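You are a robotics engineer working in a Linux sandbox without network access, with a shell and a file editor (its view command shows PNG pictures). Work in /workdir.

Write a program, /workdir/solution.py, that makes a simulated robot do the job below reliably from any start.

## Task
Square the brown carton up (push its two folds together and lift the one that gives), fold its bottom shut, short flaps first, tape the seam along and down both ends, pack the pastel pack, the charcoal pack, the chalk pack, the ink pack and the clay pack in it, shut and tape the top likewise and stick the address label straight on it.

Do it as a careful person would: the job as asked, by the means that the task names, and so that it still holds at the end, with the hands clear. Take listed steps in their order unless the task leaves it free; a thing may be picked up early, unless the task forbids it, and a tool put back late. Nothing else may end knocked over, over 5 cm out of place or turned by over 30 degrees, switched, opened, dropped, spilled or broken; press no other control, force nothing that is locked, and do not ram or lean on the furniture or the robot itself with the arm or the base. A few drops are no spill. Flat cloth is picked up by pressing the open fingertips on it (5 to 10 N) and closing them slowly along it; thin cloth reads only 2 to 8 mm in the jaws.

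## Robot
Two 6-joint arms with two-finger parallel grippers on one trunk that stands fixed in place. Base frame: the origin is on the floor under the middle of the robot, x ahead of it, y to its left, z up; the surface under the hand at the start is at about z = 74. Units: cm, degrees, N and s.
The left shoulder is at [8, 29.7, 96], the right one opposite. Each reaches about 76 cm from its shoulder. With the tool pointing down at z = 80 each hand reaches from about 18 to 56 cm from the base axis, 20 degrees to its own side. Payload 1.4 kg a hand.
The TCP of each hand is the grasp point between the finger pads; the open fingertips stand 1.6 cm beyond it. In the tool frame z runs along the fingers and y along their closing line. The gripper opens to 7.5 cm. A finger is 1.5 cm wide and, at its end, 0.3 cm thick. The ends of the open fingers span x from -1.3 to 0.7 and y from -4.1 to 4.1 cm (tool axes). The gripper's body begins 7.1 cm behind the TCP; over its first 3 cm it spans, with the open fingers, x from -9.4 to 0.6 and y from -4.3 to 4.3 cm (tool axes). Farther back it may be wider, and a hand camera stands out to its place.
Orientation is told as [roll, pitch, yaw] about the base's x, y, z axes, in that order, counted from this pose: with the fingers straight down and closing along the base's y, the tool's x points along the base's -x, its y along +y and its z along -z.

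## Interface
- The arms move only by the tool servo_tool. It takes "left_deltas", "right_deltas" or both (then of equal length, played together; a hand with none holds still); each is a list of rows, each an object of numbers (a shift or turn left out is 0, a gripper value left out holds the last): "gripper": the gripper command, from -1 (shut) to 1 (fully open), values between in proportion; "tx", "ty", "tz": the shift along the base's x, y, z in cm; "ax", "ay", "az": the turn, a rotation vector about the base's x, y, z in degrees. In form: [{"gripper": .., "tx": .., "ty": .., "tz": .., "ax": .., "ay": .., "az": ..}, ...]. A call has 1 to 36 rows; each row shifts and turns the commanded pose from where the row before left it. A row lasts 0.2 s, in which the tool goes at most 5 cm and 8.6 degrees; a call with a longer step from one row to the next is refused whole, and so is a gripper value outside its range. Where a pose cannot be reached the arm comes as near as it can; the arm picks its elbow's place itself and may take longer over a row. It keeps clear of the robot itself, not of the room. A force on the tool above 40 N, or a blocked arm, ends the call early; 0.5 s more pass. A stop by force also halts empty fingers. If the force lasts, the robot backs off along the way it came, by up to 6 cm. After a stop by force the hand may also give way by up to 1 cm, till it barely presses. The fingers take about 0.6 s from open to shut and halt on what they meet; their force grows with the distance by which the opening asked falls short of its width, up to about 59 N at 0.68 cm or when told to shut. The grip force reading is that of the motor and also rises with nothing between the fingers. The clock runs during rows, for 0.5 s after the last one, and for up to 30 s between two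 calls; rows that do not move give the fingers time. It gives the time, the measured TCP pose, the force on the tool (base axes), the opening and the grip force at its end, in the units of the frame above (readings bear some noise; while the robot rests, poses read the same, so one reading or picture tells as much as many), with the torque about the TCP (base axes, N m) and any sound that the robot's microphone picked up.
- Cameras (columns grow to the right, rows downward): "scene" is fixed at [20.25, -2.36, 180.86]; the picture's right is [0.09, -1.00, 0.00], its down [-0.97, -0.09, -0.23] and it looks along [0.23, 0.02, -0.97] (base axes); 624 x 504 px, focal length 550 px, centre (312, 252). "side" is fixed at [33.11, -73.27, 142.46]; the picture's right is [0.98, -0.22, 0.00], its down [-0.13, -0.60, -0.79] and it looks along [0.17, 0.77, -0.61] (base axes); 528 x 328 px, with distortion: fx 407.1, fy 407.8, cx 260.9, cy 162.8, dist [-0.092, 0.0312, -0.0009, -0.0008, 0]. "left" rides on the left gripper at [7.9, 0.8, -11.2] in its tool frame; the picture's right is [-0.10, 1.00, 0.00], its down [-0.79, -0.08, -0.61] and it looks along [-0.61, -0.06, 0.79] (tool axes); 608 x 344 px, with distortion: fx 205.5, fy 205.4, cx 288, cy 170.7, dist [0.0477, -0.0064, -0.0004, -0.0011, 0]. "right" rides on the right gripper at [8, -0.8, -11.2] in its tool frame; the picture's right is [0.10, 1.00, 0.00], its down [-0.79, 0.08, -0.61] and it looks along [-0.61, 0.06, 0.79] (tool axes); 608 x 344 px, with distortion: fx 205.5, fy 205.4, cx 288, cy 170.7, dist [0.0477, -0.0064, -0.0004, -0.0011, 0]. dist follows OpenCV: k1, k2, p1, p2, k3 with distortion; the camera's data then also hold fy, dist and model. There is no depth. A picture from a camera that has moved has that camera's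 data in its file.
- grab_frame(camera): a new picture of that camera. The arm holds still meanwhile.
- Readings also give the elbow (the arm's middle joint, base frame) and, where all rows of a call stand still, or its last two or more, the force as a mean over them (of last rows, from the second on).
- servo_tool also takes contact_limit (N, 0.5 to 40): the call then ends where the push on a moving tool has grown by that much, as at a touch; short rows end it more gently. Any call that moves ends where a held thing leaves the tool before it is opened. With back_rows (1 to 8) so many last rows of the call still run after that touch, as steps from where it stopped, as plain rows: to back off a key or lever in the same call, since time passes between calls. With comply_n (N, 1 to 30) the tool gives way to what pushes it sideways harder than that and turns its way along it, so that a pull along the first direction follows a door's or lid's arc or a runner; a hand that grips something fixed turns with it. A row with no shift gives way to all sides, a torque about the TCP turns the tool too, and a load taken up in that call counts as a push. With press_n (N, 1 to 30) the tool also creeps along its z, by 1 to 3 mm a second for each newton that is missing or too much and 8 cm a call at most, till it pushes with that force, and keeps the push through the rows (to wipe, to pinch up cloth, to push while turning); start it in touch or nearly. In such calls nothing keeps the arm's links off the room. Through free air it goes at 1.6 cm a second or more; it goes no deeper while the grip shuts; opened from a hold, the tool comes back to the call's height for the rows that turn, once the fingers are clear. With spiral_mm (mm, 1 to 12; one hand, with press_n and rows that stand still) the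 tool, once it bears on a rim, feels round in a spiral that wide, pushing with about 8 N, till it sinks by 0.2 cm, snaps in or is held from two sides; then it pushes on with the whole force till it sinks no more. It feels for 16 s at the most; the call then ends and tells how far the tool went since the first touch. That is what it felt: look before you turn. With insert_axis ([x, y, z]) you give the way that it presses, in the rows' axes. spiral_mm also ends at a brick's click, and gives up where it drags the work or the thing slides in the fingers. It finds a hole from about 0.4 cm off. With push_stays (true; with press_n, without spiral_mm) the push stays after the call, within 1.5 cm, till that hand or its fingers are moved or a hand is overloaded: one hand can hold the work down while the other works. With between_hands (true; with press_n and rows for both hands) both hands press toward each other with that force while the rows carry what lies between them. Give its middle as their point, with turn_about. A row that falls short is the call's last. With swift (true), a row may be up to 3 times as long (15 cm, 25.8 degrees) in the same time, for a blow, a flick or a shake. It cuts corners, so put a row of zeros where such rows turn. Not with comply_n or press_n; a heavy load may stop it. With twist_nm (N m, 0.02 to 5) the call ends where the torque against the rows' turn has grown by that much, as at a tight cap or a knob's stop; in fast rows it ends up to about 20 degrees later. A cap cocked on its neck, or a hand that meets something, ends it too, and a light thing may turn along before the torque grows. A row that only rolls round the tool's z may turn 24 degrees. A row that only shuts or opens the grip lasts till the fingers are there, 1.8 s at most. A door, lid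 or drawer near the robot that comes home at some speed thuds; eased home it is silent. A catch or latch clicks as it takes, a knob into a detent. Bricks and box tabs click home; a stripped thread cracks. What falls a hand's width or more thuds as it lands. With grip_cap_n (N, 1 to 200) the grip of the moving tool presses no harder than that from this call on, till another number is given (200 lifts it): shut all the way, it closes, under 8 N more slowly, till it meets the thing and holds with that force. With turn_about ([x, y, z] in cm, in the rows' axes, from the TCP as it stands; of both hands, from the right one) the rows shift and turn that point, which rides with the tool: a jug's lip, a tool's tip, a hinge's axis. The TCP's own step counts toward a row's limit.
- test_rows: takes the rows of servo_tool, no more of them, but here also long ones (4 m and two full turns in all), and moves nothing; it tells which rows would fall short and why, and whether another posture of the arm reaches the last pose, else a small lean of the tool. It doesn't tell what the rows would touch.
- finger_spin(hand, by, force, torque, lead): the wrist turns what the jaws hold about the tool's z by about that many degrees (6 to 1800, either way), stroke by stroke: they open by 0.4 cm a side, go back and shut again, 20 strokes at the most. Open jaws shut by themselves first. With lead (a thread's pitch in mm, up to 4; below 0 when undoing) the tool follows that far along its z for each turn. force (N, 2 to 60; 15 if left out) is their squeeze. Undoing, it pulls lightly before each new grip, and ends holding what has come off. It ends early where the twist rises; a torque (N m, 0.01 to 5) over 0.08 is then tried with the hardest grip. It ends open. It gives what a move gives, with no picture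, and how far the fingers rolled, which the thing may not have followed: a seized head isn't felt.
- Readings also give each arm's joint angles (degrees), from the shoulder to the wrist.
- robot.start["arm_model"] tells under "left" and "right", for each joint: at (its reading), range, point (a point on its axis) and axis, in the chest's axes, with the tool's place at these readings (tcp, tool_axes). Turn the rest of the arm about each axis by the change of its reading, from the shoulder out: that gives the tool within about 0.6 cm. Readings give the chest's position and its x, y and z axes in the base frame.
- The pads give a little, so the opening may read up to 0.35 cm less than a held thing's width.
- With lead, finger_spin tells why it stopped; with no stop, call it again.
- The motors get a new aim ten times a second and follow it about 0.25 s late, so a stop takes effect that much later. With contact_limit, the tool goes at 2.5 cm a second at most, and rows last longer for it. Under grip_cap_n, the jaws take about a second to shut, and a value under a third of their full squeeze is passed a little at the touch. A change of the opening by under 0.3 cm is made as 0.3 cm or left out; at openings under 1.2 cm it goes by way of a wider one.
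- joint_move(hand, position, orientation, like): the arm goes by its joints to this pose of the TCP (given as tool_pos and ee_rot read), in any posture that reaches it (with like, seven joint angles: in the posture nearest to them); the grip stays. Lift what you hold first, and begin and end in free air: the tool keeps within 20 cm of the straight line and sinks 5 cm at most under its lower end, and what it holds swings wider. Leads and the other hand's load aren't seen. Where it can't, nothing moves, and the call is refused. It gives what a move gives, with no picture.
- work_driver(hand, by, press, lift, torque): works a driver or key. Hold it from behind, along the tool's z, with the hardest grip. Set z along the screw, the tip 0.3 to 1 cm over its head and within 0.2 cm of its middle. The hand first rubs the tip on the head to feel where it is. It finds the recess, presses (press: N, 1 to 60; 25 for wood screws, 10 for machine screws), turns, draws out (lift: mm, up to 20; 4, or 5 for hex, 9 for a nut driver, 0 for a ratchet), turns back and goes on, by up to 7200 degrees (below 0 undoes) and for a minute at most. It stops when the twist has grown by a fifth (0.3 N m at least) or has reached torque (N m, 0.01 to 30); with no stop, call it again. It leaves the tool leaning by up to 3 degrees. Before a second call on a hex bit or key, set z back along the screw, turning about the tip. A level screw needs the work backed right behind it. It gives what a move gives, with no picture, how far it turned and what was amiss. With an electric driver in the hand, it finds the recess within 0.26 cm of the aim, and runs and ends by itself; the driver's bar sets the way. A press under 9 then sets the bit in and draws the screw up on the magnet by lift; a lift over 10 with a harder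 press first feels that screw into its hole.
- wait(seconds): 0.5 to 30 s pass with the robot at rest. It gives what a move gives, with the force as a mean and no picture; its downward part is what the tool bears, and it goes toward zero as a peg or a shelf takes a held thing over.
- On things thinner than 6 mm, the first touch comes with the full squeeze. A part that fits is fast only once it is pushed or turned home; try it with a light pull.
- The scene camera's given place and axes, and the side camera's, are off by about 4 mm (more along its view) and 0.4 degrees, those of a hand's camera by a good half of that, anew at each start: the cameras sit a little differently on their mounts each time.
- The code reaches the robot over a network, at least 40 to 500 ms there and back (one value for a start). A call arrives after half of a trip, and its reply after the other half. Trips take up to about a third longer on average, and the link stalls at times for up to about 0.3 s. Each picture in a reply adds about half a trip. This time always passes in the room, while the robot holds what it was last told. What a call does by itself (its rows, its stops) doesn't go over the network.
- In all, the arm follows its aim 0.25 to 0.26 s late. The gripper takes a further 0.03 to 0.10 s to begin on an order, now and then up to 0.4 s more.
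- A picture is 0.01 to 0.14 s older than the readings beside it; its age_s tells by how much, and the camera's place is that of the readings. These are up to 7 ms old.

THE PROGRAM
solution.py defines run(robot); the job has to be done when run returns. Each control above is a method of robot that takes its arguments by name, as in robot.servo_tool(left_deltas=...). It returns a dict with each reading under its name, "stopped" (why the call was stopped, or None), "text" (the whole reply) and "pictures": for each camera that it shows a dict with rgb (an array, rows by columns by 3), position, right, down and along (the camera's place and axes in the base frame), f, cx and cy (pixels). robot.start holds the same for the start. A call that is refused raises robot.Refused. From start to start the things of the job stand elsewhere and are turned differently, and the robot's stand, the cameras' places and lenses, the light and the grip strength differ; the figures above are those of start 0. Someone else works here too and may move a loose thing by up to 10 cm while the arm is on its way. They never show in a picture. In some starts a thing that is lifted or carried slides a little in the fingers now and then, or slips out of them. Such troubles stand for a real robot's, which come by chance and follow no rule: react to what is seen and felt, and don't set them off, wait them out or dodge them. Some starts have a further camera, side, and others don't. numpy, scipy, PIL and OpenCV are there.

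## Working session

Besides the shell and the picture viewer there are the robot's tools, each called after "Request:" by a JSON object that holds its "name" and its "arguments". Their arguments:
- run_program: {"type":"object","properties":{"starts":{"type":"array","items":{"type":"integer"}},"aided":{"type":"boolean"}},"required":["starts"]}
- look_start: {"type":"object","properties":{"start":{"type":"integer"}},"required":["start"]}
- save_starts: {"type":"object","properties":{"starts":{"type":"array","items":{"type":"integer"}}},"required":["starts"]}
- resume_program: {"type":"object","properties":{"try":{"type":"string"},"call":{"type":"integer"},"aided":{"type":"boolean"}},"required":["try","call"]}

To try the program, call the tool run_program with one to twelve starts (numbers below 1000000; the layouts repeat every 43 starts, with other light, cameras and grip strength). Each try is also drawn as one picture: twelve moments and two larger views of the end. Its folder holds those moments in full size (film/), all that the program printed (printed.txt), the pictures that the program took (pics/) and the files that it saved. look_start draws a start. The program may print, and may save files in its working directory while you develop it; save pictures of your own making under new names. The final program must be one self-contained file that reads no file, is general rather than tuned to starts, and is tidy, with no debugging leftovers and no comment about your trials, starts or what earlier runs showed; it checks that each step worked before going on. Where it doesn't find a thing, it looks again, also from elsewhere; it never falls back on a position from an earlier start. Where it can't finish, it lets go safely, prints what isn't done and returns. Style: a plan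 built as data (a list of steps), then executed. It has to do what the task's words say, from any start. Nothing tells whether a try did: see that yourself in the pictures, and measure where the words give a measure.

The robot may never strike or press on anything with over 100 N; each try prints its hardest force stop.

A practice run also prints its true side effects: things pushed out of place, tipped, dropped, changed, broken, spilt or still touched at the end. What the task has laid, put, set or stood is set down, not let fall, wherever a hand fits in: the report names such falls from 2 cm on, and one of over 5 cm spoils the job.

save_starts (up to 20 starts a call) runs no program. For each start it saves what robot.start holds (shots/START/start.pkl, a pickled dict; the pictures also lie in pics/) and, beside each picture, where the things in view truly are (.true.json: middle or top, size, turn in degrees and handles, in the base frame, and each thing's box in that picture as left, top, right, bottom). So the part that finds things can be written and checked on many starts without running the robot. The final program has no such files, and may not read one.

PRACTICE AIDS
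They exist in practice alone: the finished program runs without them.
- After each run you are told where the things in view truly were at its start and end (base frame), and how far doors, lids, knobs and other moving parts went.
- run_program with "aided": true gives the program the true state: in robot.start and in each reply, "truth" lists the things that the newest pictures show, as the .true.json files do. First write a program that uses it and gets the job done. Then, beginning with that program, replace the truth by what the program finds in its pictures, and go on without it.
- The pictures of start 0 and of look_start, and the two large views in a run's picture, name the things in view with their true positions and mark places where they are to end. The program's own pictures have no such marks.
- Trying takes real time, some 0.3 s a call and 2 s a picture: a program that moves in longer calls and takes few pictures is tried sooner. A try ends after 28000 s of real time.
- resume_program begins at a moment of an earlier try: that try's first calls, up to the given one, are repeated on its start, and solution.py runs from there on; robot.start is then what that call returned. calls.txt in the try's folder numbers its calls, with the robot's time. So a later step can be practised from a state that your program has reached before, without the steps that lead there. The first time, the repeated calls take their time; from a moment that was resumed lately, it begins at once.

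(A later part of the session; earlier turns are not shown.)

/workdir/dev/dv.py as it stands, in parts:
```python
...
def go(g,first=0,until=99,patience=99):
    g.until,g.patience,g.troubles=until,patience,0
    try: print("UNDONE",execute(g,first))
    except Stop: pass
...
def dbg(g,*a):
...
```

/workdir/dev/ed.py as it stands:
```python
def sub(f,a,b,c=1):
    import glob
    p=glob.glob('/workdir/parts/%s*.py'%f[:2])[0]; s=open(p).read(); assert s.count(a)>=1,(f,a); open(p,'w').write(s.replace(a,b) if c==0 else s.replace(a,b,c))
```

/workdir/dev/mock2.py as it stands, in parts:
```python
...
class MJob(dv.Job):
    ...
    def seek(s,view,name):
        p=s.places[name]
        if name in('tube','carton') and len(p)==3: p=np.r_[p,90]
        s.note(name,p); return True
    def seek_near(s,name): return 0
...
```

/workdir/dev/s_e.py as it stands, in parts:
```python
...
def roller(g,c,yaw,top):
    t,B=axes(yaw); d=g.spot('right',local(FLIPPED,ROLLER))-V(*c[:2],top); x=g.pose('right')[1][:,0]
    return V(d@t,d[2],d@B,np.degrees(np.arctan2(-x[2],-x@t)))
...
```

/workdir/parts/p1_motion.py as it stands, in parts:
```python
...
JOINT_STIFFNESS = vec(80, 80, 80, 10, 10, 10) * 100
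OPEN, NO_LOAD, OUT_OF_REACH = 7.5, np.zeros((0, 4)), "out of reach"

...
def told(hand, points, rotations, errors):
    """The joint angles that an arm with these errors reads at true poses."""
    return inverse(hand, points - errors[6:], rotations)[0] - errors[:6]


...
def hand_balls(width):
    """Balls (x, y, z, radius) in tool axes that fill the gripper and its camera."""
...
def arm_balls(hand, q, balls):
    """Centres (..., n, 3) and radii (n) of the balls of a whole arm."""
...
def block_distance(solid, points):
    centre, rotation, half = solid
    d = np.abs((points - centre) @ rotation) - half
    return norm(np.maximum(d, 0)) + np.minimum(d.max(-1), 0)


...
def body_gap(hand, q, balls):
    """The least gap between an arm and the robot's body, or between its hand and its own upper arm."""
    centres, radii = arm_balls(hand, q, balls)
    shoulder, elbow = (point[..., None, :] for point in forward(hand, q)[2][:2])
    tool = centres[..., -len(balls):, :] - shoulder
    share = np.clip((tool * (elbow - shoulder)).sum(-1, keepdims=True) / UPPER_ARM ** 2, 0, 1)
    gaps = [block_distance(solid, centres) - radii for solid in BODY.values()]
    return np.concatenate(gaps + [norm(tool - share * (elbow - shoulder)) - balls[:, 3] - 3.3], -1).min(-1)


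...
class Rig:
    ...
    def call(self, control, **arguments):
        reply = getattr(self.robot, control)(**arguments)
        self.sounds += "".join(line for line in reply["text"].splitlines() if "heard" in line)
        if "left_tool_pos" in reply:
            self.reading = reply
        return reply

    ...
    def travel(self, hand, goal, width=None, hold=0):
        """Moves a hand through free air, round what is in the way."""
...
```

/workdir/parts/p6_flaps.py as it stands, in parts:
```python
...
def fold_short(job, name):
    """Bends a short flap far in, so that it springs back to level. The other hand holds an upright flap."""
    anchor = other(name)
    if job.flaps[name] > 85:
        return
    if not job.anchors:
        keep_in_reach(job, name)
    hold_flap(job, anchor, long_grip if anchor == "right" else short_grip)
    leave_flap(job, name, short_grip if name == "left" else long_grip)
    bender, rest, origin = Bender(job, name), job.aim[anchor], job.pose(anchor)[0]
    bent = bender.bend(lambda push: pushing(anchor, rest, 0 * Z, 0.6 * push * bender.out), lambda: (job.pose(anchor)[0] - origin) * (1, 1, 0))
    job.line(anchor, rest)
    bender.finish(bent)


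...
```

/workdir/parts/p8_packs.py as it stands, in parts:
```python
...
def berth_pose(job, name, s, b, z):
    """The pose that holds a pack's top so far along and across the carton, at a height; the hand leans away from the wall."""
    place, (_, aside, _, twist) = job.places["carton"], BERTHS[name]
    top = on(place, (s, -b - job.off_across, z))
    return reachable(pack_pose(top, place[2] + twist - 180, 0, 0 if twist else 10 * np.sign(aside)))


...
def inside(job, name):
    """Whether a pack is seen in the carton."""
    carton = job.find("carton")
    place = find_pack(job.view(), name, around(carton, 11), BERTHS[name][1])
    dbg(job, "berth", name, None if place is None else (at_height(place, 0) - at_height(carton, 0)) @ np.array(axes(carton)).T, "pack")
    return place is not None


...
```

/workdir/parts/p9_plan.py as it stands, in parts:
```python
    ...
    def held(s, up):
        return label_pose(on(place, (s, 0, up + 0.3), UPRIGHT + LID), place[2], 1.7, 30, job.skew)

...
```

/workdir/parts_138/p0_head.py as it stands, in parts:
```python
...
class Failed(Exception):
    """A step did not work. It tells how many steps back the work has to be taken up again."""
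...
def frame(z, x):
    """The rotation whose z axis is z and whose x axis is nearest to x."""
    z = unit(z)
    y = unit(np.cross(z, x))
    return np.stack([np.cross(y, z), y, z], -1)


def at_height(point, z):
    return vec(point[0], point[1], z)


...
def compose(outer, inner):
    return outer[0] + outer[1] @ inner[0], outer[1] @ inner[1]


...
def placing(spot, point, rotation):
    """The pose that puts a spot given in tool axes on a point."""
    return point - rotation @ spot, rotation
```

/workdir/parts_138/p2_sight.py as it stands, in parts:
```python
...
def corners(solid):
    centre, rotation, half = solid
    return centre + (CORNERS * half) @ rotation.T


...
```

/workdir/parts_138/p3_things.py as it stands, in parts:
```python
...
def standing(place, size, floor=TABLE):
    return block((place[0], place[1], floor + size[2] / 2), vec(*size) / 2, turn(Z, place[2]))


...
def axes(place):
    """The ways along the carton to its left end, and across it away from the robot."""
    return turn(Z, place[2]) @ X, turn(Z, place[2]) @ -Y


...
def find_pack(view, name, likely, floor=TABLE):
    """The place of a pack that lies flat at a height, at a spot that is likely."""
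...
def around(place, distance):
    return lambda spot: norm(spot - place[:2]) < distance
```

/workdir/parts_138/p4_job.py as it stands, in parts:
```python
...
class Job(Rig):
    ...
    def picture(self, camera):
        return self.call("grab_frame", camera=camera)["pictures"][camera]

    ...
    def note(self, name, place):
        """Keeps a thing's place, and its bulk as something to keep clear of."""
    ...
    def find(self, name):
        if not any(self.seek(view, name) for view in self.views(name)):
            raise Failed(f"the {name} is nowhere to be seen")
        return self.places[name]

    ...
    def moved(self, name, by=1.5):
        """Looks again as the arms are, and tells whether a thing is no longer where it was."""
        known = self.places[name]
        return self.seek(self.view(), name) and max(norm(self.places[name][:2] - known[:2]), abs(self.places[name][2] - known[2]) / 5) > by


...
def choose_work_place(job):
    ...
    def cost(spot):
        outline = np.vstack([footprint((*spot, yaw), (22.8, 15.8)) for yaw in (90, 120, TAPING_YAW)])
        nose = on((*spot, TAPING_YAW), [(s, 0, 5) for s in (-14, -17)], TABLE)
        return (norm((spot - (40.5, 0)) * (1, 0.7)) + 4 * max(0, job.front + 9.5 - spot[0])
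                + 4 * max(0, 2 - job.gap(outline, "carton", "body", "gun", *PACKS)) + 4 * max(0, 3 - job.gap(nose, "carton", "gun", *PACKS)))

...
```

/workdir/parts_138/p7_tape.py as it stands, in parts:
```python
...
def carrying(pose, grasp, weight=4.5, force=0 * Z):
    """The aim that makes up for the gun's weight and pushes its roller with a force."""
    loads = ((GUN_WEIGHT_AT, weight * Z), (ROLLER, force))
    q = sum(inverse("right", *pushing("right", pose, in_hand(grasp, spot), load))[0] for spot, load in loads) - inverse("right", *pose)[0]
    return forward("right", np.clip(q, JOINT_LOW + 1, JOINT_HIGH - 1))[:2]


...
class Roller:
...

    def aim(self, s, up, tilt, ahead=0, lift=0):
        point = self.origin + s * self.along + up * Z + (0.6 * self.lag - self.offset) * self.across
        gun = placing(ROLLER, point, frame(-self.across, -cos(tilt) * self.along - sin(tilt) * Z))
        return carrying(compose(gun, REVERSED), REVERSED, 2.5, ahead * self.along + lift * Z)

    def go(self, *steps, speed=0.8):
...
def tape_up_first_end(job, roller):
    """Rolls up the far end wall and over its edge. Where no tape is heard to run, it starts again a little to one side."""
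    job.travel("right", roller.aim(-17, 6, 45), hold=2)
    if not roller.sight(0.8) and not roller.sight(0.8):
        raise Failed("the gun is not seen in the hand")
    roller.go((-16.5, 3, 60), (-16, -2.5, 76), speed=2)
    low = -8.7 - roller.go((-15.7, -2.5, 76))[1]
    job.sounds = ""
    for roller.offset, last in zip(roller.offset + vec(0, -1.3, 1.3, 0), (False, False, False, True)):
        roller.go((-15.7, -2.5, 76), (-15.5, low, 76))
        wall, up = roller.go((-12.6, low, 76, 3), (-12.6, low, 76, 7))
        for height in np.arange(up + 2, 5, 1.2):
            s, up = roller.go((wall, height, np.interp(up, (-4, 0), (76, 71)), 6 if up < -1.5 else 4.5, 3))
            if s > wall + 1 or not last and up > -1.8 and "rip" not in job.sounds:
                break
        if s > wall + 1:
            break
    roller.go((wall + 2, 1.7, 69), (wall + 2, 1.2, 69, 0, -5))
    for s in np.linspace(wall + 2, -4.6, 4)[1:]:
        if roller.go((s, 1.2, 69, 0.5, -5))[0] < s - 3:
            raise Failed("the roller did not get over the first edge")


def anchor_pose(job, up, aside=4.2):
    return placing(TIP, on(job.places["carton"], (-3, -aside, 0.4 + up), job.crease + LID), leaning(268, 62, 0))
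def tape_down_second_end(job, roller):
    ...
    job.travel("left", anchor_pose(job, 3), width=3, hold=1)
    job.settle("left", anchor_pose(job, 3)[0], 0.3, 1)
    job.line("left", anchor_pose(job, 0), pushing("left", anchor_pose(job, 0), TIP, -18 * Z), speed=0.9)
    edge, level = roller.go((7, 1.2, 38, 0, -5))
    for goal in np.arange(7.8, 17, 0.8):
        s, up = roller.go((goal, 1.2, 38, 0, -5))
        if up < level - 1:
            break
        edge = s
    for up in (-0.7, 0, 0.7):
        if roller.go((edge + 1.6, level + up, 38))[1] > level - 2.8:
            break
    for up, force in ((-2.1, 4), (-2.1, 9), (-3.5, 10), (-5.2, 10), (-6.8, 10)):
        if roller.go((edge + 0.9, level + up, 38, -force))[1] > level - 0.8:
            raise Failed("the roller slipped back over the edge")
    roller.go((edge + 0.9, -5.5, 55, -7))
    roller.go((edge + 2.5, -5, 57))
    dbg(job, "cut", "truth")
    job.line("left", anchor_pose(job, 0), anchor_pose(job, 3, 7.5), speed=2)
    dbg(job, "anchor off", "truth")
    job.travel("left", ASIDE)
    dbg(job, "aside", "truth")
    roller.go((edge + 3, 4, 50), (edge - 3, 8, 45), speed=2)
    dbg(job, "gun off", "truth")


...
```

View /workdir/v/m.png

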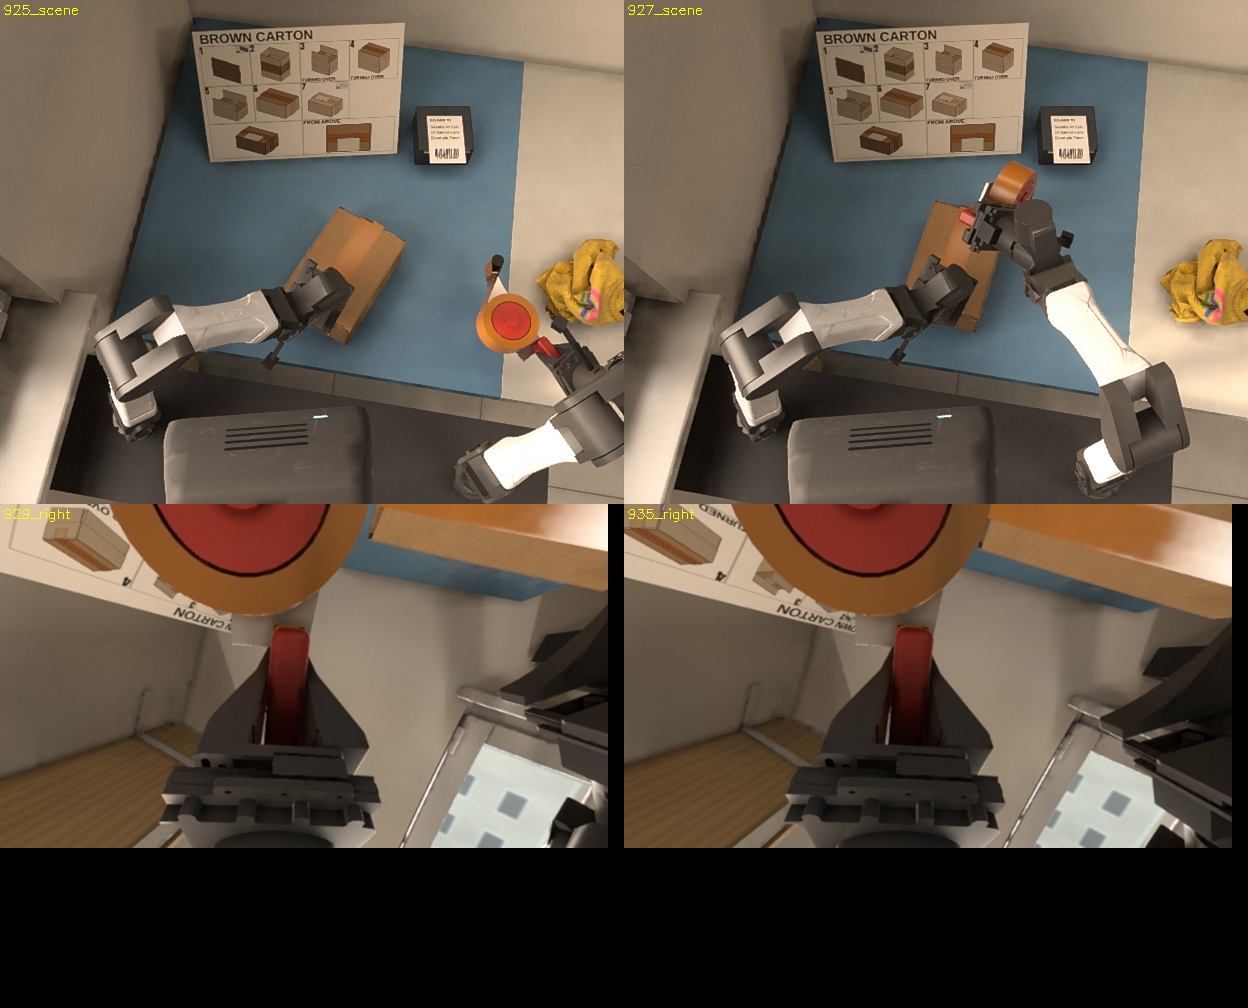

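```bash
cd /workdir; cat > dev/e.py <<'EOF'
from ed import sub
sub('p6','job.flaps[name] > 85','job.flaps[name] > 88')
sub('p1','''        centres, radii = arm_balls(hand, q, balls)
        gaps = [(block_distance(solid, centres) - radii).min(-1) for name''','''        centres, radii = arm_balls(hand, q, balls)
        if self.held[hand] == "gun":
            load = slice(-len(self.load[hand]), None)
            centres, radii = np.concatenate([centres, centres[..., load, :] - GUN_SAG * Z], -2), np.r_[radii, radii[load]]
        gaps = [(block_distance(solid, centres) - radii).min(-1) for name''')
sub('p1','''OPEN, NO_LOAD, OUT_OF_REACH = 7.5, np.zeros((0, 4)), "out of reach"''','''OPEN, NO_LOAD, GUN_SAG, OUT_OF_REACH = 7.5, np.zeros((0, 4)), 5, "out of reach"''')
sub('p8','''    """Whether a pack is seen in the carton."""
    carton = job.find("carton")
    place = find_pack(job.view(), name, around(carton, 11), BERTHS[name][1])
    dbg(job, "berth", name, None if place is None else (at_height(place, 0) - at_height(carton, 0)) @ np.array(axes(carton)).T, "pack")
    return place is not None
''','''    """Whether a pack is seen in the carton: by the scene camera, or else by its colour from above. Shaded card can pass for orange."""
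    carton, view, colour = job.find("carton"), job.view(), PACKS[name][0]
    place = find_pack(view, name, around(carton, 11), BERTHS[name][2])
    dbg(job, "berth", name, None if place is None else (at_height(place, 0) - at_height(carton, 0)) @ np.array(axes(carton)).T, "pack")
    if colour == "orange" and job.seek(view, name):
        return False
    if place is not None:
        return True
    job.travel("left", berth_pose(job, "pastel", 0, 1.5, 98), hold=2)
    share, count = job.view("left").share([corners(standing(carton, (20, 13, 6), TABLE + 1))], colour)
    dbg(job, "from above", share * count)
    job.travel("left", ASIDE)
    return share * count > 450
''')
sub('p7','''        gun = placing(ROLLER, point, frame(-self.across, -cos(tilt) * self.along - sin(tilt) * Z))
        return carrying(compose(gun, REVERSED), REVERSED, 2.5, ahead * self.along + lift * Z)
''','''        for steep in range(0, 9):
            gun = placing(ROLLER, point, frame(-self.across, -cos(tilt + steep) * self.along - sin(tilt + steep) * Z))
            aim = carrying(compose(gun, REVERSED), REVERSED, 2.5, ahead * self.along + lift * Z)
            if body_gap("right", told("right", *aim, self.job.errors["right"]), hand_balls(2)) > 1.4:
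                break
        return aim
''')
sub('p7','''    def aim(self, s, up, tilt, ahead=0, lift=0):
''','''    def aim(self, s, up, tilt, ahead=0, lift=0):
        """The hand's aim; the gun is held a little steeper where the wrist would meet the robot's body."""
''')
sub('p7','''    job.travel("right", roller.aim(-17, 6, 45), hold=2)
    if not roller''','''    job.travel("right", roller.aim(-17, 6, 45), hold=2)
    place = job.places["carton"]
    if job.moved("carton", 2.2):
        raise Failed("the carton has been moved")
    job.note("carton", place)
    if not roller''')
sub('p7','''    roller.go((-16.5, 3, 60), (-16, -2.5, 76), speed=2)
''','''    roller.go((-16.5, 5, 60), (-15.5, 3.5, 76), speed=2)
    dbg(job, "head-on", job.picture("left") is None)
    roller.go((-16, -2.5, 76), speed=2)
    roller.offset += 0.7 * (job.crease == UPRIGHT)
''')
sub('p7','''    job.sounds = ""
    for roller.offset''','''    for roller.offset''')
sub('p7','''        for height in np.arange(up + 2, 5, 1.2):''','''        job.sounds, roller.lag = "", roller.lag - 0.8
        for height in np.arange(up + 2, 8, 1.2):''')
sub('p7','''    roller.go((wall + 2, 1.7, 69), (wall + 2, 1.2, 69, 0, -5))
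''','''    job.sounds, roller.origin = "", roller.origin + np.clip(up - 2.2, 0, 4) * Z
    roller.go((wall + 2, 1.7, 69), (wall + 2, 1.2, 69, 0, -5))
''')
sub('p7','''            raise Failed("the roller did not get over the first edge")
''','''            raise Failed("the roller did not get over the first edge")
    if "snap" in job.sounds or "rip" not in job.sounds:
        raise Failed("the tape does not run")
''')
sub('p7','''            break
        edge = s
''','''            break
        if up > level - 0.4:
            edge = s
''')
sub('p7','''roller.go((edge + 3, 4, 50), (edge - 3, 8, 45), speed=2)''','''roller.go((edge + 3, 7, 55), (edge - 2, 11, 52), speed=2)''')
sub('p4','''(spot - (40.5, 0))''','''(spot - (41, 0))''')
EOF
cd dev; python3 e.py; export OMP_NUM_THREADS=1; time python3 mock2.py 3 7 25 2>&1 | tail -40
```

```text
3 f18 W[41  0] |12 FAIL the tape does not run |14 FAIL the right arm finds no free way to [ 41. -15.  84. |23 FAIL the right arm finds no free way to [ 36. -11.  99. |24 FAIL the right arm finds no free way to [ 32. -41.  82. |25 FAIL the right arm finds no free way to [ 38. -17.  94. |26 FAIL the right arm cannot reach [ 53. -16.  82.] t730
7 f23 W[41  0] |12 FAIL the tape does not run |14 FAIL the right arm finds no free way to [ 41. -15.  84. |23 FAIL the right arm finds no free way to [ 36. -11.  99. |24 FAIL the right arm finds no free way to [ 32. -41.  82. |25 FAIL the right arm finds no free way to [ 38. -17.  94. |26 FAIL the right arm finds no free way to [ 54. -21.  82. t739
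25 f23 W[41  0] |12 FAIL the tape does not run |21 FAIL the right arm finds no free way to [ 35. -13.  95. |22 FAIL the right arm finds no free way to [ 42. -15.  82. |24 FAIL the right arm finds no free way to [ 31. -44.  82. |25 FAIL the right arm finds no free way to [ 38. -17.  87. t839
real	2m36.846s
user	2m30.084s
sys	0m6.550s
```

```bash
cd /workdir/dev; cat mock2.py
```

```text
"""kinematic dry run of the whole plan on the saved layouts: least joint margin, gap to solids and to the other arm per step"""
import dv, inspect
from mock import *
L=pickle.load(open('/workdir/dev/layouts.pkl','rb'))
dv.pushing=lambda h,pose,spot,f: pose
dv.contrast=lambda *a: (float('turn_over' not in [f.function for f in inspect.stack()[1:6]]),)*2
dv.find_held_gun=lambda *a: -0.7; dv.find_brown=lambda v,s,p,k: p+0.1; dv.find_pack=lambda *a: None; dv.inside=lambda *a: True; dv.find_label=lambda v,z,near: None if z==LABEL_Z else near[:3].copy()
class FV:
    focal=0
    def share(s,*a): return 1,100
    def blank(s,*a): pass
class MJob(dv.Job):
    def view(s,camera='scene'): return FV()
    def seek(s,view,name):
        p=s.places[name]
        if name in('tube','carton') and len(p)==3: p=np.r_[p,90]
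        s.note(name,p); return True
    def seek_near(s,name): return 0
    def spot(s,h,spot):
        p=dv.Job.spot(s,h,spot); f=inspect.stack()[1].function
        if f=='feel': return p+0.3*Z*np.sign(s.crease+6-p[2])*0
        if f=='set_creases': p=p+(1.5*Z if p[2]<TABLE+10 else -1.2*Z)
        if f=='tip' and p[2]>83: p=p-2*Y
        if f=='go' and (p-V(*s.work,0))@axes(s.places['carton'])[0]>10.5 and p[2]>s.crease: p=p-3*Z
        if f=='go' and (p-V(*s.work,0))@axes(s.places['carton'])[0]<-12 and p[2]>s.crease+1: p=p+2*axes(s.places['carton'])[0]
        return p
    def grip(s,h,width,**k):
        f=inspect.stack()[1]; s.robot.held[h]=0
        if width==0: s.robot.held[h]={'stand_up':.3,'hold_flap':.3,'take_gun':2.2,'take_label':0}.get(f.function) if f.function!='seize' else PACKS[f.frame.f_locals['name']][1][1]
        dv.Job.grip(s,h,width,**k)
    def play(s,paths,widths=None,hold=0,**k):
        fn=[f.function for f in inspect.stack()[1:7] if f.function not in('line','follow','shift','settle','grip','go','carry_ends','press','squeeze')]; fn=fn[0] if fn[0]!='travel' else fn[1]+'>'
        n=max(len(p) for p in paths.values()); Q={}
        for h in SIDE:
            P=paths.get(h,[s.aim[h]]); P=P+P[-1:]*(n-len(P)); Q[h]=inverse(h,np.array([p[0] for p in P]),np.array([p[1] for p in P]))
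        W={h:(widths or {}).get(h,s.width(h)) for h in SIDE}
        B={h:arm_balls(h,Q[h][0],hand_balls(W[h])) for h in SIDE}
        s.rec('arm',fn,(norm(B['left'][0][:,:,None]-B['right'][0][:,None])-B['left'][1][:,None]-B['right'][1]).min())
        for h in paths:
            s.rec('m'+h[0],fn,Q[h][1].min())
            for name,so in s.solids.items():
                if name in('table','carton') or name.startswith('gun') and fn in('take_gun','put_gun') or name in PACKS and fn in('seize','drag') or name=='feeder' and fn=='take_label': continue
                c,r=arm_balls(h,Q[h][0],np.vstack([hand_balls(W[h]),s.load[h]])); s.rec(name,fn,(block_distance(so,c)-r).min())
        try: return dv.Job.play(s,paths,widths,hold,**k)
        except dv.Failed:
            for h in paths: s.robot.P[h]=s.aim[h]=paths[h][-1]
            s.reading=s.robot.reply()
    def rec(s,k,fn,v):
        if v<{'arm':1.0 if fn in('nothing',) else 3.5,'ml':1,'mr':1}.get(k,0): key=fn+':'+k.rstrip(' 0126'); s.bad[key]=min(s.bad.get(key,9),round(float(v),1))
def dry(n,first=3,last=99,verbose=False):
    m=Mock(n); g=MJob(m); g.bad={}; g.front,so,P=L[n]; g.solids.update(so); g.forget('things')
    for k,p in P.items(): g.note(k,p.copy())
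    g.work=dv.choose_work_place(g); g.park(*SIDE); out='%d f%.0f W%s'%(n,g.front,g.work.astype(int))
    for i,(words,step,*args) in list(enumerate(dv.PLAN))[first:last+1]:
        g.bad={}; t=m.t
        try: step(g,*args)
        except dv.Failed as e: g.bad['FAIL']=str(e)[:50]; g.load=dict.fromkeys(SIDE,NO_LOAD)
        if step is dv.pack: g.forget(args[0])
        if verbose: print(i,words,round(m.t-t),g.bad)
        if g.bad: out+=' |%d '%i+' '.join('%s %s'%kv for kv in g.bad.items())
    print(out,'t%d'%m.t,flush=True); return g
if __name__=='__main__':
    a=sys.argv[1:]; last=int(os.environ.get('LAST',99))
    for n in map(int,a): dry(n,last=last,verbose=len(a)==1)
```

```bash
cd /workdir/dev; python3 - <<'EOF'
s=open('mock2.py').read()
s=s.replace("    def seek_near(s,name): return 0\n","    def seek_near(s,name): return 0\n    def picture(s,c): return 0\n    def call(s,c,**k):\n        r=dv.Job.call(s,c,**k); s.sounds+='rip'; return r\n")
s=s.replace("g.load=dict.fromkeys(SIDE,NO_LOAD)","g.load=dict.fromkeys(SIDE,NO_LOAD); g.held=dict.fromkeys(SIDE)")
open('mock2.py','w').write(s)
EOF
export OMP_NUM_THREADS=1; time python3 mock2.py 3 7 25 22 34 38 39 2>&1 | tail -40
```

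```text
3 f18 W[41  0] |27 lay_label:mr 0.8 t1003
7 f23 W[41  0] t1013
25 f23 W[41  0] t1012
22 f18 W[41  0] |24 tape_up_first_end:board -1.3 t1021
34 f18 W[41  0] |24 tape_up_first_end:feeder -0.5 t980
38 f23 W[41  0] t1025
39 f23 W[41  0] t1032
real	2m57.306s
user	2m51.700s
sys	0m5.522s
```

```bash
cd /workdir; cat dev/whole.py; cp dev/whole.py solution.py
```

```text
import sys; sys.path.insert(0,'/workdir/dev')
from dv import *
def run(robot):
    with logged():
        g=DRig(robot); go(g,0,patience=4)
```

Request:
{"name": "run_program", "arguments": {"starts": [108,109,110,113,77,81,82,45,46,50,59,73], "aided": true}}

```text
start 108: the program ran to its end; ended at 1504 s after 1016 calls; force stops 0; side effects: none; picture: runs/139_start108/film.png
truly, at the start (base frame, cm): brown carton middle [35.5, 5.5, 74.2], turned -90.0 degrees; pastel pack middle [24.1, 23.5, 75.2], turned 131.0 degrees; brown carton inside top [31.0, 5.5, 81.8], turned -90.0 degrees; charcoal pack middle [53.8, 21.8, 75.1], turned -26.0 degrees; chalk pack middle [35.7, 27.8, 75.4], turned 88.0 degrees; ink pack middle [48.2, 38.8, 76.0], turned 148.0 degrees; clay pack middle [52.0, 4.6, 75.2], turned 174.0 degrees; address label middle [59.5, -21.0, 81.5], turned -90.0 degrees; brown carton back bottom flap middle [26.6, -9.5, 75.1], turned to 0.0 degrees (shut 90.0, open 0.0); brown carton back wall middle [35.5, -9.5, 75.1], turned to 178.0 degrees (shut 90.0, open 0.0); brown carton front bottom flap middle [26.6, 5.5, 74.2], turned to 0.0 degrees (shut 90.0, open 0.0); brown carton left bottom flap middle [27.0, 9.0, 74.8], turned to 0.0 degrees (shut 90.0, open 0.0); brown carton back top flap middle [44.4, -9.5, 75.1], turned to 0.0 degrees (shut 90.0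, open 0.0); brown carton left wall middle [35.5, 9.0, 74.8], turned to 2.0 degrees (shut 90.0, open 0.0); brown carton front top flap middle [44.4, 5.5, 74.2], turned to 0.0 degrees (shut 90.0, open 0.0); brown carton left top flap middle [44.0, 9.0, 74.8], turned to 0.0 degrees (shut 90.0, open 0.0)
truly, at the end (base frame, cm): brown carton middle [33.4, 0.2, 79.2], turned 78.0 degrees; pastel pack middle [43.8, -0.8, 75.8], turned -11.0 degrees; brown carton inside top [40.9, -1.4, 74.8], turned 78.0 degrees; charcoal pack middle [37.3, 0.8, 75.8], turned -13.0 degrees; chalk pack middle [37.7, -0.3, 78.4], turned 78.0 degrees; ink pack middle [45.1, -1.1, 79.0], turned -12.0 degrees; clay pack middle [37.3, -0.2, 81.0], turned -103.0 degrees; address label middle [38.7, -0.8, 84.5], turned -12.0 degrees; brown carton front top flap middle [37.2, -0.6, 84.3], turned to 90.3 degrees (shut 90.0, open 0.0); brown carton right top flap middle [42.7, 6.1, 83.3], turned to 99.0 degrees (shut 90.0, open 0.0); brown carton left top flap middle [39.3, -8.3, 83.6], turned to 94.4 degrees (shut 90.0, open 0.0); brown carton front bottom flap middle [37.2, -0.6, 74.2], turned to 90.0 degrees (shut 90.0, open 0.0); brown carton right wall middle [43.4, 9.8, 79.2], turned to 87.4 degrees (shut 90.0, open 0.0); brown carton back top flap middle [44.9, -1.6, 84.3], turned to 90.4 degrees (shut 90.0, open 0.0); yellow t-shirt middle [43.1, -52.8, 77.2], its own corners (two of the hem, then the upper outer ends) [[43.9, -64.4, 74.2], [46.4, -50.5, 74.1], [38.4, -51.8, 74.1], [45.9, -56.8, 76.3]], the middle of its top edge [42.1, -60.8, 77.8], 20% lying open; red tape gun middle [36.9, -29.9, 76.9], turned 4.0 degrees
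truly, parts that move: brown carton back bottom flap turns from 90 (shut) to 0 (open) degrees: 0 at the start, -1.5 to 90.5 on the way, 90 at the end; brown carton back wall turns from 90 (shut) to 0 (open) degrees: 178 at the start, 45 to 178 on the way, 92.6 at the end; brown carton front bottom flap turns from 90 (shut) to 0 (open) degrees: 0 at the start, -15.6 to 90.7 on the way, 90 at the end; brown carton left bottom flap turns from 90 (shut) to 0 (open) degrees: 0 at the start, 0 to 164.9 on the way, 89.7 at the end; brown carton back top flap turns from 90 (shut) to 0 (open) degrees: 0 at the start, -1.7 to 90.6 on the way, 90.4 at the end; brown carton left wall turns from 90 (shut) to 0 (open) degrees: 2 at the start, 2 to 135 on the way, 87.4 at the end; brown carton front top flap turns from 90 (shut) to 0 (open) degrees: 0 at the start, -0.5 to 90.5 on the way, 90.3 at the end; brown carton left top flap turns from 90 (shut) to 0 (open) degrees: 0 at the start, -1.4 to 159.9 on the way, 94.4 at the end

start 109: the program ran to its end; ended at 1590 s after 995 calls; force stops 0; side effects: none; picture: runs/139_start109/film.png
truly, at the start (base frame, cm): brown carton middle [35.5, 10.2, 74.2], turned -77.0 degrees; pastel pack middle [33.2, 28.4, 75.2], turned -90.0 degrees; brown carton inside top [31.1, 9.2, 81.8], turned -77.0 degrees; charcoal pack middle [30.0, 37.7, 75.1], turned 73.0 degrees; chalk pack middle [60.7, 14.4, 75.4], turned -134.0 degrees; ink pack middle [51.8, 23.5, 76.0], turned 100.0 degrees; clay pack middle [57.6, 33.0, 75.2], turned 19.0 degrees; address label middle [67.2, -24.8, 81.5], turned -90.0 degrees; brown carton back bottom flap middle [30.1, -6.4, 75.1], turned to 0.0 degrees (shut 90.0, open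 0.0); brown carton back wall middle [38.8, -4.4, 75.1], turned to 178.0 degrees (shut 90.0, open 0.0); brown carton left wall middle [34.7, 13.6, 74.8], turned to 2.0 degrees (shut 90.0, open 0.0); brown carton right wall middle [39.6, -7.9, 74.4], turned to 2.0 degrees (shut 90.0, open 0.0); brown carton front bottom flap middle [26.8, 8.2, 74.2], turned to 0.0 degrees (shut 90.0, open 0.0); brown carton left bottom flap middle [26.4, 11.7, 74.8], turned to 0.0 degrees (shut 90.0, open 0.0); brown carton left top flap middle [43.0, 15.5, 74.8], turned to 0.0 degrees (shut 90.0, open 0.0); brown carton front top flap middle [44.1, 12.2, 74.2], turned to 0.0 degrees (shut 90.0, open 0.0)
truly, at the end (base frame, cm): brown carton middle [33.8, 0.8, 79.2], turned 78.0 degrees; pastel pack middle [44.5, -1.3, 75.9], turned 167.0 degrees; brown carton inside top [41.3, -0.8, 74.8], turned 78.0 degrees; charcoal pack middle [38.0, 0.8, 75.8], turned -13.0 degrees; chalk pack middle [38.0, 0.1, 78.4], turned -102.0 degrees; ink pack middle [45.4, -1.1, 79.1], turned -13.0 degrees; clay pack middle [37.4, 0.2, 81.0], turned 78.0 degrees; address label middle [39.4, -0.5, 84.4], turned -12.0 degrees; brown carton front top flap middle [37.5, 0.0, 84.2], turned to 90.8 degrees (shut 90.0, open 0.0); brown carton right top flap middle [42.8, 6.4, 83.4], turned to 98.1 degrees (shut 90.0, open 0.0); brown carton left top flap middle [39.7, -8.1, 83.2], turned to 100.2 degrees (shut 90.0, open 0.0); brown carton front bottom flap middle [37.5, 0.0, 74.2], turned to 90.0 degrees (shut 90.0, open 0.0); brown carton right wall middle [43.6, 10.1, 79.2], turned to 89.8 degrees (shut 90.0, open 0.0); brown carton back top flap middle [45.1, -1.6, 84.3], turned to 90.8 degrees (shut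 90.0, open 0.0); brown carton right bottom flap middle [42.8, 6.4, 74.5], turned to 89.7 degrees (shut 90.0, open 0.0); brown carton left wall middle [38.9, -11.8, 79.2], turned to 89.8 degrees (shut 90.0, open 0.0)
truly, parts that move: brown carton back bottom flap turns from 90 (shut) to 0 (open) degrees: 0 at the start, -1.5 to 90.9 on the way, 90 at the end; brown carton back wall turns from 90 (shut) to 0 (open) degrees: 178 at the start, 45 to 178 on the way, 90.2 at the end; brown carton left wall turns from 90 (shut) to 0 (open) degrees: 2 at the start, 2 to 135 on the way, 89.8 at the end; brown carton right wall turns from 90 (shut) to 0 (open) degrees: 2 at the start, 2 to 102.6 on the way, 89.8 at the end; brown carton front bottom flap turns from 90 (shut) to 0 (open) degrees: 0 at the start, -14.1 to 90.9 on the way, 90 at the end; brown carton left bottom flap turns from 90 (shut) to 0 (open) degrees: 0 at the start, 0 to 165.5 on the way, 89.7 at the end; brown carton left top flap turns from 90 (shut) to 0 (open) degrees: 0 at the start, -4.1 to 168.2 on the way, 100.2 at the end; brown carton front top flap turns from 90 (shut) to 0 (open) degrees: 0 at the start, -0.8 to 91 on the way, 90.8 at the end

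start 110: the program ran to its end; ended at 1345 s after 1006 calls; force stops 0; side effects: none; picture: runs/139_start110/film.png
truly, at the start (base frame, cm): brown carton middle [36.2, 15.8, 74.2], turned -81.0 degrees; pastel pack middle [33.3, 34.2, 75.2], turned -152.0 degrees; brown carton inside top [31.8, 15.1, 81.8], turned -81.0 degrees; charcoal pack middle [45.4, 42.2, 75.1], turned -81.0 degrees; chalk pack middle [56.2, 31.0, 75.4], turned -111.0 degrees; ink pack middle [57.0, 40.5, 76.0], turned 94.0 degrees; clay pack middle [54.2, 18.0, 75.2], turned 86.0 degrees; address label middle [65.1, -12.3, 81.5], turned -78.0 degrees; brown carton back bottom flap middle [29.7, -0.4, 75.1], turned to 0.0 degrees (shut 90.0, open 0.0); brown carton back wall middle [38.5, 1.0, 75.1], turned to 178.0 degrees (shut 90.0, open 0.0); brown carton left bottom flap middle [27.2, 18.0, 74.8], turned to 0.0 degrees (shut 90.0, open 0.0); brown carton left wall middle [35.6, 19.3, 74.8], turned to 2.0 degrees (shut 90.0, open 0.0); brown carton front bottom flap middle [27.4, 14.4, 74.2], turned to 0.0 degrees (shut 90.0, open 0.0); brown carton left top flap middle [44.0, 20.6, 74.8], turned to 0.0 degrees (shut 90.0, open 0.0); brown carton back top flap middle [47.3, 2.4, 75.1], turned to 0.0 degrees (shut 90.0, open 0.0); red tape gun middle [38.1, -20.9, 76.9], turned -1.0 degrees
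truly, at the end (base frame, cm): brown carton middle [33.3, 0.0, 79.2], turned 81.0 degrees; address label middle [38.6, -1.3, 84.5], turned -10.0 degrees; brown carton front top flap middle [37.0, -0.7, 84.2], turned to 90.9 degrees (shut 90.0, open 0.0); brown carton right top flap middle [42.0, 6.0, 83.2], turned to 100.9 degrees (shut 90.0, open 0.0); brown carton left top flap middle [39.7, -8.7, 83.3], turned to 99.9 degrees (shut 90.0, open 0.0); brown carton front bottom flap middle [37.0, -0.7, 74.2], turned to 90.0 degrees (shut 90.0, open 0.0); brown carton right wall middle [42.7, 9.7, 79.2], turned to 90.5 degrees (shut 90.0, open 0.0); yellow t-shirt middle [43.1, -42.8, 77.2], its own corners (two of the hem, then the upper outer ends) [[43.9, -54.4, 74.2], [46.4, -40.5, 74.1], [38.4, -41.8, 74.1], [45.9, -46.8, 76.3]], the middle of its top edge [42.0, -50.8, 77.8], 20% lying open; brown carton back top flap middle [44.6, -2.1, 84.3], turned to 90.8 degrees (shut 90.0, open 0.0); brown carton right bottom flap middle [42.0, 5.9, 74.5], turned to 89.7 degrees (shut 90.0, open 0.0); brown carton left wall middle [39.0, -12.4, 79.2], turned to 90.5 degrees (shut 90.0, open 0.0); brown carton back bottom flap middle [44.6, -2.1, 74.2], turned to 90.0 degrees (shut 90.0, open 0.0); brown carton back wall middle [48.4, -2.7, 79.2], turned to 89.5 degrees (shut 90.0, open 0.0)
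truly, parts that move: brown carton back bottom flap turns from 90 (shut) to 0 (open) degrees: 0 at the start, -0.4 to 90.7 on the way, 90 at the end; brown carton back wall turns from 90 (shut) to 0 (open) degrees: 178 at the start, 45 to 178 on the way, 89.5 at the end; brown carton left bottom flap turns from 90 (shut) to 0 (open) degrees: 0 at the start, 0 to 168.6 on the way, 89.7 at the end; brown carton left wall turns from 90 (shut) to 0 (open) degrees: 2 at the start, 2 to 135 on the way, 90.5 at the end; brown carton front bottom flap turns from 90 (shut) to 0 (open) degrees: 0 at the start, -14.9 to 90.7 on the way, 90 at the end; brown carton left top flap turns from 90 (shut) to 0 (open) degrees: 0 at the start, -4.3 to 169.2 on the way, 99.9 at the end; brown carton back top flap turns from 90 (shut) to 0 (open) degrees: 0 at the start, -1.5 to 90.9 on the way, 90.8 at the end; brown carton front top flap turns from 90 (shut) to 0 (open) degrees: 0 at the start, -1.1 to 91.1 on the way, 90.9 at the end

start 113: the program ran to its end; ended at 1428 s after 1063 calls; force stops 0; side effects: none; picture: runs/139_start113/film.png
truly, at the start (base frame, cm): brown carton middle [34.3, 5.5, 74.2], turned -87.0 degrees; pastel pack middle [32.5, 25.6, 75.2], turned 84.0 degrees; brown carton inside top [29.9, 5.3, 81.8], turned -87.0 degrees; charcoal pack middle [43.0, 24.2, 75.1], turned 169.0 degrees; chalk pack middle [56.8, -0.7, 75.4], turned 52.0 degrees; ink pack middle [51.6, 27.2, 76.0], turned -108.0 degrees; clay pack middle [39.1, 35.2, 75.2], turned -163.0 degrees; address label middle [59.9, -24.1, 81.5], turned -77.0 degrees; brown carton back bottom flap middle [26.2, -9.9, 75.1], turned to 0.0 degrees (shut 90.0, open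 0.0); brown carton front bottom flap middle [25.5, 5.1, 74.2], turned to 0.0 degrees (shut 90.0, open 0.0); brown carton back wall middle [35.0, -9.4, 75.1], turned to 178.0 degrees (shut 90.0, open 0.0); brown carton right bottom flap middle [26.7, -13.4, 74.4], turned to -0.0 degrees (shut 90.0, open 0.0); brown carton left bottom flap middle [25.7, 8.6, 74.8], turned to 0.0 degrees (shut 90.0, open 0.0); brown carton left wall middle [34.2, 9.0, 74.8], turned to 2.0 degrees (shut 90.0, open 0.0); brown carton back top flap middle [43.9, -9.0, 75.1], turned to 0.0 degrees (shut 90.0, open 0.0); brown carton front top flap middle [43.2, 5.9, 74.2], turned to 0.0 degrees (shut 90.0, open 0.0)
truly, at the end (base frame, cm): brown carton middle [33.2, 1.5, 79.2], turned 79.0 degrees; address label middle [38.4, 1.1, 84.5], turned -11.0 degrees; brown carton front top flap middle [37.0, 0.8, 84.3], turned to 90.3 degrees (shut 90.0, open 0.0); brown carton right top flap middle [42.3, 7.6, 83.4], turned to 98.4 degrees (shut 90.0, open 0.0); brown carton left top flap middle [39.3, -6.9, 83.8], turned to 91.9 degrees (shut 90.0, open 0.0); brown carton front bottom flap middle [37.0, 0.8, 74.2], turned to 90.0 degrees (shut 90.0, open 0.0); brown carton right wall middle [42.9, 11.3, 79.2], turned to 87.7 degrees (shut 90.0, open 0.0); brown carton back top flap middle [44.7, -0.1, 84.3], turned to 90.4 degrees (shut 90.0, open 0.0); brown carton right bottom flap middle [42.3, 7.6, 74.5], turned to 89.7 degrees (shut 90.0, open 0.0); yellow t-shirt middle [43.1, -52.8, 77.2], its own corners (two of the hem, then the upper outer ends) [[43.9, -64.4, 74.2], [46.4, -50.5, 74.1], [38.4, -51.8, 74.1], [45.9, -56.8, 76.3]], the middle of its top edge [42.1, -60.8, 77.8],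 20% lying open; brown carton left wall middle [38.7, -10.6, 79.2], turned to 87.7 degrees (shut 90.0, open 0.0); red tape gun middle [35.7, -26.9, 76.9], turned 1.0 degrees; brown carton back bottom flap middle [44.7, -0.1, 74.2], turned to 90.0 degrees (shut 90.0, open 0.0); brown carton back wall middle [48.4, -0.8, 79.2], turned to 92.3 degrees (shut 90.0, open 0.0)
truly, parts that move: brown carton back bottom flap turns from 90 (shut) to 0 (open) degrees: 0 at the start, -1.5 to 90.6 on the way, 90 at the end; brown carton front bottom flap turns from 90 (shut) to 0 (open) degrees: 0 at the start, -14.5 to 90.7 on the way, 90 at the end; brown carton back wall turns from 90 (shut) to 0 (open) degrees: 178 at the start, 45 to 178 on the way, 92.3 at the end; brown carton right bottom flap turns from 90 (shut) to 0 (open) degrees: -0 at the start, -1.5 to 167.8 on the way, 89.7 at the end; brown carton left bottom flap turns from 90 (shut) to 0 (open) degrees: 0 at the start, 0 to 163.6 on the way, 89.7 at the end; brown carton left wall turns from 90 (shut) to 0 (open) degrees: 2 at the start, 2 to 135 on the way, 87.7 at the end; brown carton back top flap turns from 90 (shut) to 0 (open) degrees: 0 at the start, -1.8 to 90.6 on the way, 90.4 at the end; brown carton front top flap turns from 90 (shut) to 0 (open) degrees: 0 at the start, -0.9 to 90.4 on the way, 90.3 at the end

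start 77: the program ran to its end; ended at 1347 s after 992 calls; force stops 1, the hardest at 40 N; side effects: none; picture: runs/139_start77/film.png
truly, at the start (base frame, cm): brown carton middle [38.6, 10.0, 74.2], turned -90.0 degrees; pastel pack middle [26.9, 27.9, 75.2], turned 39.0 degrees; brown carton inside top [34.1, 10.0, 81.8], turned -90.0 degrees; charcoal pack middle [32.5, 42.5, 75.1], turned 150.0 degrees; chalk pack middle [41.9, 33.1, 75.4], turned -165.0 degrees; ink pack middle [22.4, 38.5, 76.0], turned 116.0 degrees; clay pack middle [53.6, 36.6, 75.2], turned 45.0 degrees; address label middle [59.0, -16.4, 81.5], turned -79.0 degrees; brown carton back bottom flap middle [29.6, -5.0, 75.1], turned to 0.0 degrees (shut 90.0, open 0.0); brown carton front bottom flap middle [29.7, 10.0, 74.2], turned to 0.0 degrees (shut 90.0, open 0.0); brown carton left bottom flap middle [30.1, 13.5, 74.8], turned to 0.0 degrees (shut 90.0, open 0.0); brown carton right bottom flap middle [30.0, -8.5, 74.4], turned to -0.0 degrees (shut 90.0, open 0.0); brown carton back wall middle [38.5, -5.0, 75.1], turned to 178.0 degrees (shut 90.0, open 0.0); brown carton left wall middle [38.6, 13.5, 74.8], turned to 2.0 degrees (shut 90.0, open 0.0); brown carton back top flap middle [47.4, -5.1, 75.1], turned to 0.0 degrees (shut 90.0, open 0.0); brown carton front top flap middle [47.5, 9.9, 74.2], turned to 0.0 degrees (shut 90.0, open 0.0)
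truly, at the end (base frame, cm): brown carton middle [33.4, 1.5, 79.2], turned 81.0 degrees; pastel pack middle [43.7, 0.2, 75.9], turned -9.0 degrees; brown carton inside top [41.0, 0.3, 74.8], turned 81.0 degrees; charcoal pack middle [37.5, 1.8, 75.8], turned -9.0 degrees; chalk pack middle [37.7, 1.0, 78.4], turned -99.0 degrees; ink pack middle [45.0, 0.0, 79.1], turned -10.0 degrees; address label middle [38.2, 0.7, 84.5], turned -10.0 degrees; brown carton front top flap middle [37.2, 0.9, 84.3], turned to 90.5 degrees (shut 90.0, open 0.0); brown carton right top flap middle [42.0, 7.5, 83.3], turned to 99.0 degrees (shut 90.0, open 0.0); brown carton left top flap middle [39.9, -7.1, 83.7], turned to 92.6 degrees (shut 90.0, open 0.0); brown carton front bottom flap middle [37.2, 0.9, 74.2], turned to 90.0 degrees (shut 90.0, open 0.0); brown carton right wall middle [42.7, 11.2, 79.2], turned to 91.2 degrees (shut 90.0, open 0.0); brown carton back top flap middle [44.8, -0.6, 84.3], turned to 90.3 degrees (shut 90.0, open 0.0); yellow t-shirt middle [43.1, -47.9, 77.2], its own corners (two of the hem, then the upper outer ends) [[43.9, -59.4, 74.2], [46.4, -45.5, 74.1], [38.4, -46.8, 74.1], [45.9, -51.8, 76.3]], the middle of its top edge [42.0, -55.9, 77.8], 20% lying open; brown carton right bottom flap middle [42.0, 7.4, 74.5], turned to 89.7 degrees (shut 90.0, open 0.0); brown carton left wall middle [39.3, -10.9, 79.2], turned to 91.2 degrees (shut 90.0, open 0.0)
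truly, parts that move: brown carton back bottom flap turns from 90 (shut) to 0 (open) degrees: 0 at the start, -1.3 to 90.4 on the way, 90 at the end; brown carton front bottom flap turns from 90 (shut) to 0 (open) degrees: 0 at the start, -13.6 to 90.4 on the way, 90 at the end; brown carton left bottom flap turns from 90 (shut) to 0 (open) degrees: 0 at the start, 0 to 151.8 on the way, 89.7 at the end; brown carton right bottom flap turns from 90 (shut) to 0 (open) degrees: -0 at the start, -1.4 to 156.6 on the way, 89.7 at the end; brown carton back wall turns from 90 (shut) to 0 (open) degrees: 178 at the start, 45 to 178 on the way, 88.8 at the end; brown carton left wall turns from 90 (shut) to 0 (open) degrees: 2 at the start, 2 to 135 on the way, 91.2 at the end; brown carton back top flap turns from 90 (shut) to 0 (open) degrees: 0 at the start, -1.4 to 90.5 on the way, 90.3 at the end; brown carton front top flap turns from 90 (shut) to 0 (open) degrees: 0 at the start, -1.8 to 90.7 on the way, 90.5 at the end

start 81: the program ran to its end; ended at 1349 s after 964 calls; force stops 0; side effects: none; picture: runs/139_start81/film.png
truly, at the start (base frame, cm): brown carton middle [38.9, 4.4, 74.2], turned -79.0 degrees; pastel pack middle [35.6, 24.8, 75.2], turned 19.0 degrees; brown carton inside top [34.5, 3.5, 81.8], turned -79.0 degrees; charcoal pack middle [40.5, 37.0, 75.1], turned 23.0 degrees; chalk pack middle [59.4, 13.6, 75.4], turned 10.0 degrees; ink pack middle [52.5, 38.0, 76.0], turned 62.0 degrees; clay pack middle [53.3, 26.1, 75.2], turned 20.0 degrees; address label middle [68.8, -22.7, 81.5], turned -79.0 degrees; brown carton back bottom flap middle [33.1, -12.1, 75.1], turned to 0.0 degrees (shut 90.0, open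 0.0); brown carton front bottom flap middle [30.2, 2.6, 74.2], turned to 0.0 degrees (shut 90.0, open 0.0); brown carton left bottom flap middle [29.8, 6.2, 74.8], turned to 0.0 degrees (shut 90.0, open 0.0); brown carton left wall middle [38.2, 7.8, 74.8], turned to 2.0 degrees (shut 90.0, open 0.0); brown carton back wall middle [41.8, -10.3, 75.1], turned to 178.0 degrees (shut 90.0, open 0.0); brown carton left top flap middle [46.5, 9.5, 74.8], turned to 0.0 degrees (shut 90.0, open 0.0); brown carton front top flap middle [47.6, 6.2, 74.2], turned to 0.0 degrees (shut 90.0, open 0.0); brown carton back top flap middle [50.6, -8.5, 75.1], turned to 0.0 degrees (shut 90.0, open 0.0)
truly, at the end (base frame, cm): brown carton middle [33.5, 1.5, 79.2], turned 77.0 degrees; pastel pack middle [44.1, -0.6, 75.9], turned 166.0 degrees; brown carton inside top [41.0, -0.2, 74.8], turned 77.0 degrees; chalk pack middle [37.8, 0.8, 78.4], turned -102.0 degrees; ink pack middle [44.8, -0.8, 79.1], turned -12.0 degrees; clay pack middle [37.2, 0.8, 81.0], turned -103.0 degrees; address label middle [38.9, 0.6, 84.4], turned -15.0 degrees; brown carton front top flap middle [37.2, 0.7, 84.2], turned to 90.9 degrees (shut 90.0, open 0.0); brown carton right top flap middle [42.6, 7.1, 83.4], turned to 97.8 degrees (shut 90.0, open 0.0); brown carton left top flap middle [39.4, -7.4, 83.3], turned to 99.7 degrees (shut 90.0, open 0.0); brown carton front bottom flap middle [37.2, 0.7, 74.2], turned to 90.0 degrees (shut 90.0, open 0.0); brown carton right wall middle [43.4, 10.8, 79.2], turned to 89.7 degrees (shut 90.0, open 0.0); brown carton back top flap middle [44.8, -1.0, 84.3], turned to 90.8 degrees (shut 90.0, open 0.0); brown carton right bottom flap middle [42.6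, 7.1, 74.5], turned to 89.7 degrees (shut 90.0, open 0.0); brown carton left wall middle [38.6, -11.1, 79.2], turned to 89.7 degrees (shut 90.0, open 0.0); brown carton left bottom flap middle [39.4, -7.3, 74.5], turned to 89.7 degrees (shut 90.0, open 0.0)
truly, parts that move: brown carton back bottom flap turns from 90 (shut) to 0 (open) degrees: 0 at the start, -0.6 to 90.8 on the way, 90 at the end; brown carton front bottom flap turns from 90 (shut) to 0 (open) degrees: 0 at the start, -13.9 to 90.8 on the way, 90 at the end; brown carton left bottom flap turns from 90 (shut) to 0 (open) degrees: 0 at the start, 0 to 167.7 on the way, 89.7 at the end; brown carton left wall turns from 90 (shut) to 0 (open) degrees: 2 at the start, 2 to 135 on the way, 89.7 at the end; brown carton back wall turns from 90 (shut) to 0 (open) degrees: 178 at the start, 45 to 178 on the way, 90.3 at the end; brown carton left top flap turns from 90 (shut) to 0 (open) degrees: 0 at the start, -1.3 to 169.3 on the way, 99.7 at the end; brown carton front top flap turns from 90 (shut) to 0 (open) degrees: 0 at the start, -0.6 to 91 on the way, 90.9 at the end; brown carton back top flap turns from 90 (shut) to 0 (open) degrees: 0 at the start, -3 to 91 on the way, 90.8 at the end

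start 82: the program ran to its end; ended at 1628 s after 1010 calls; force stops 0; side effects: none; picture: runs/139_start82/film.png
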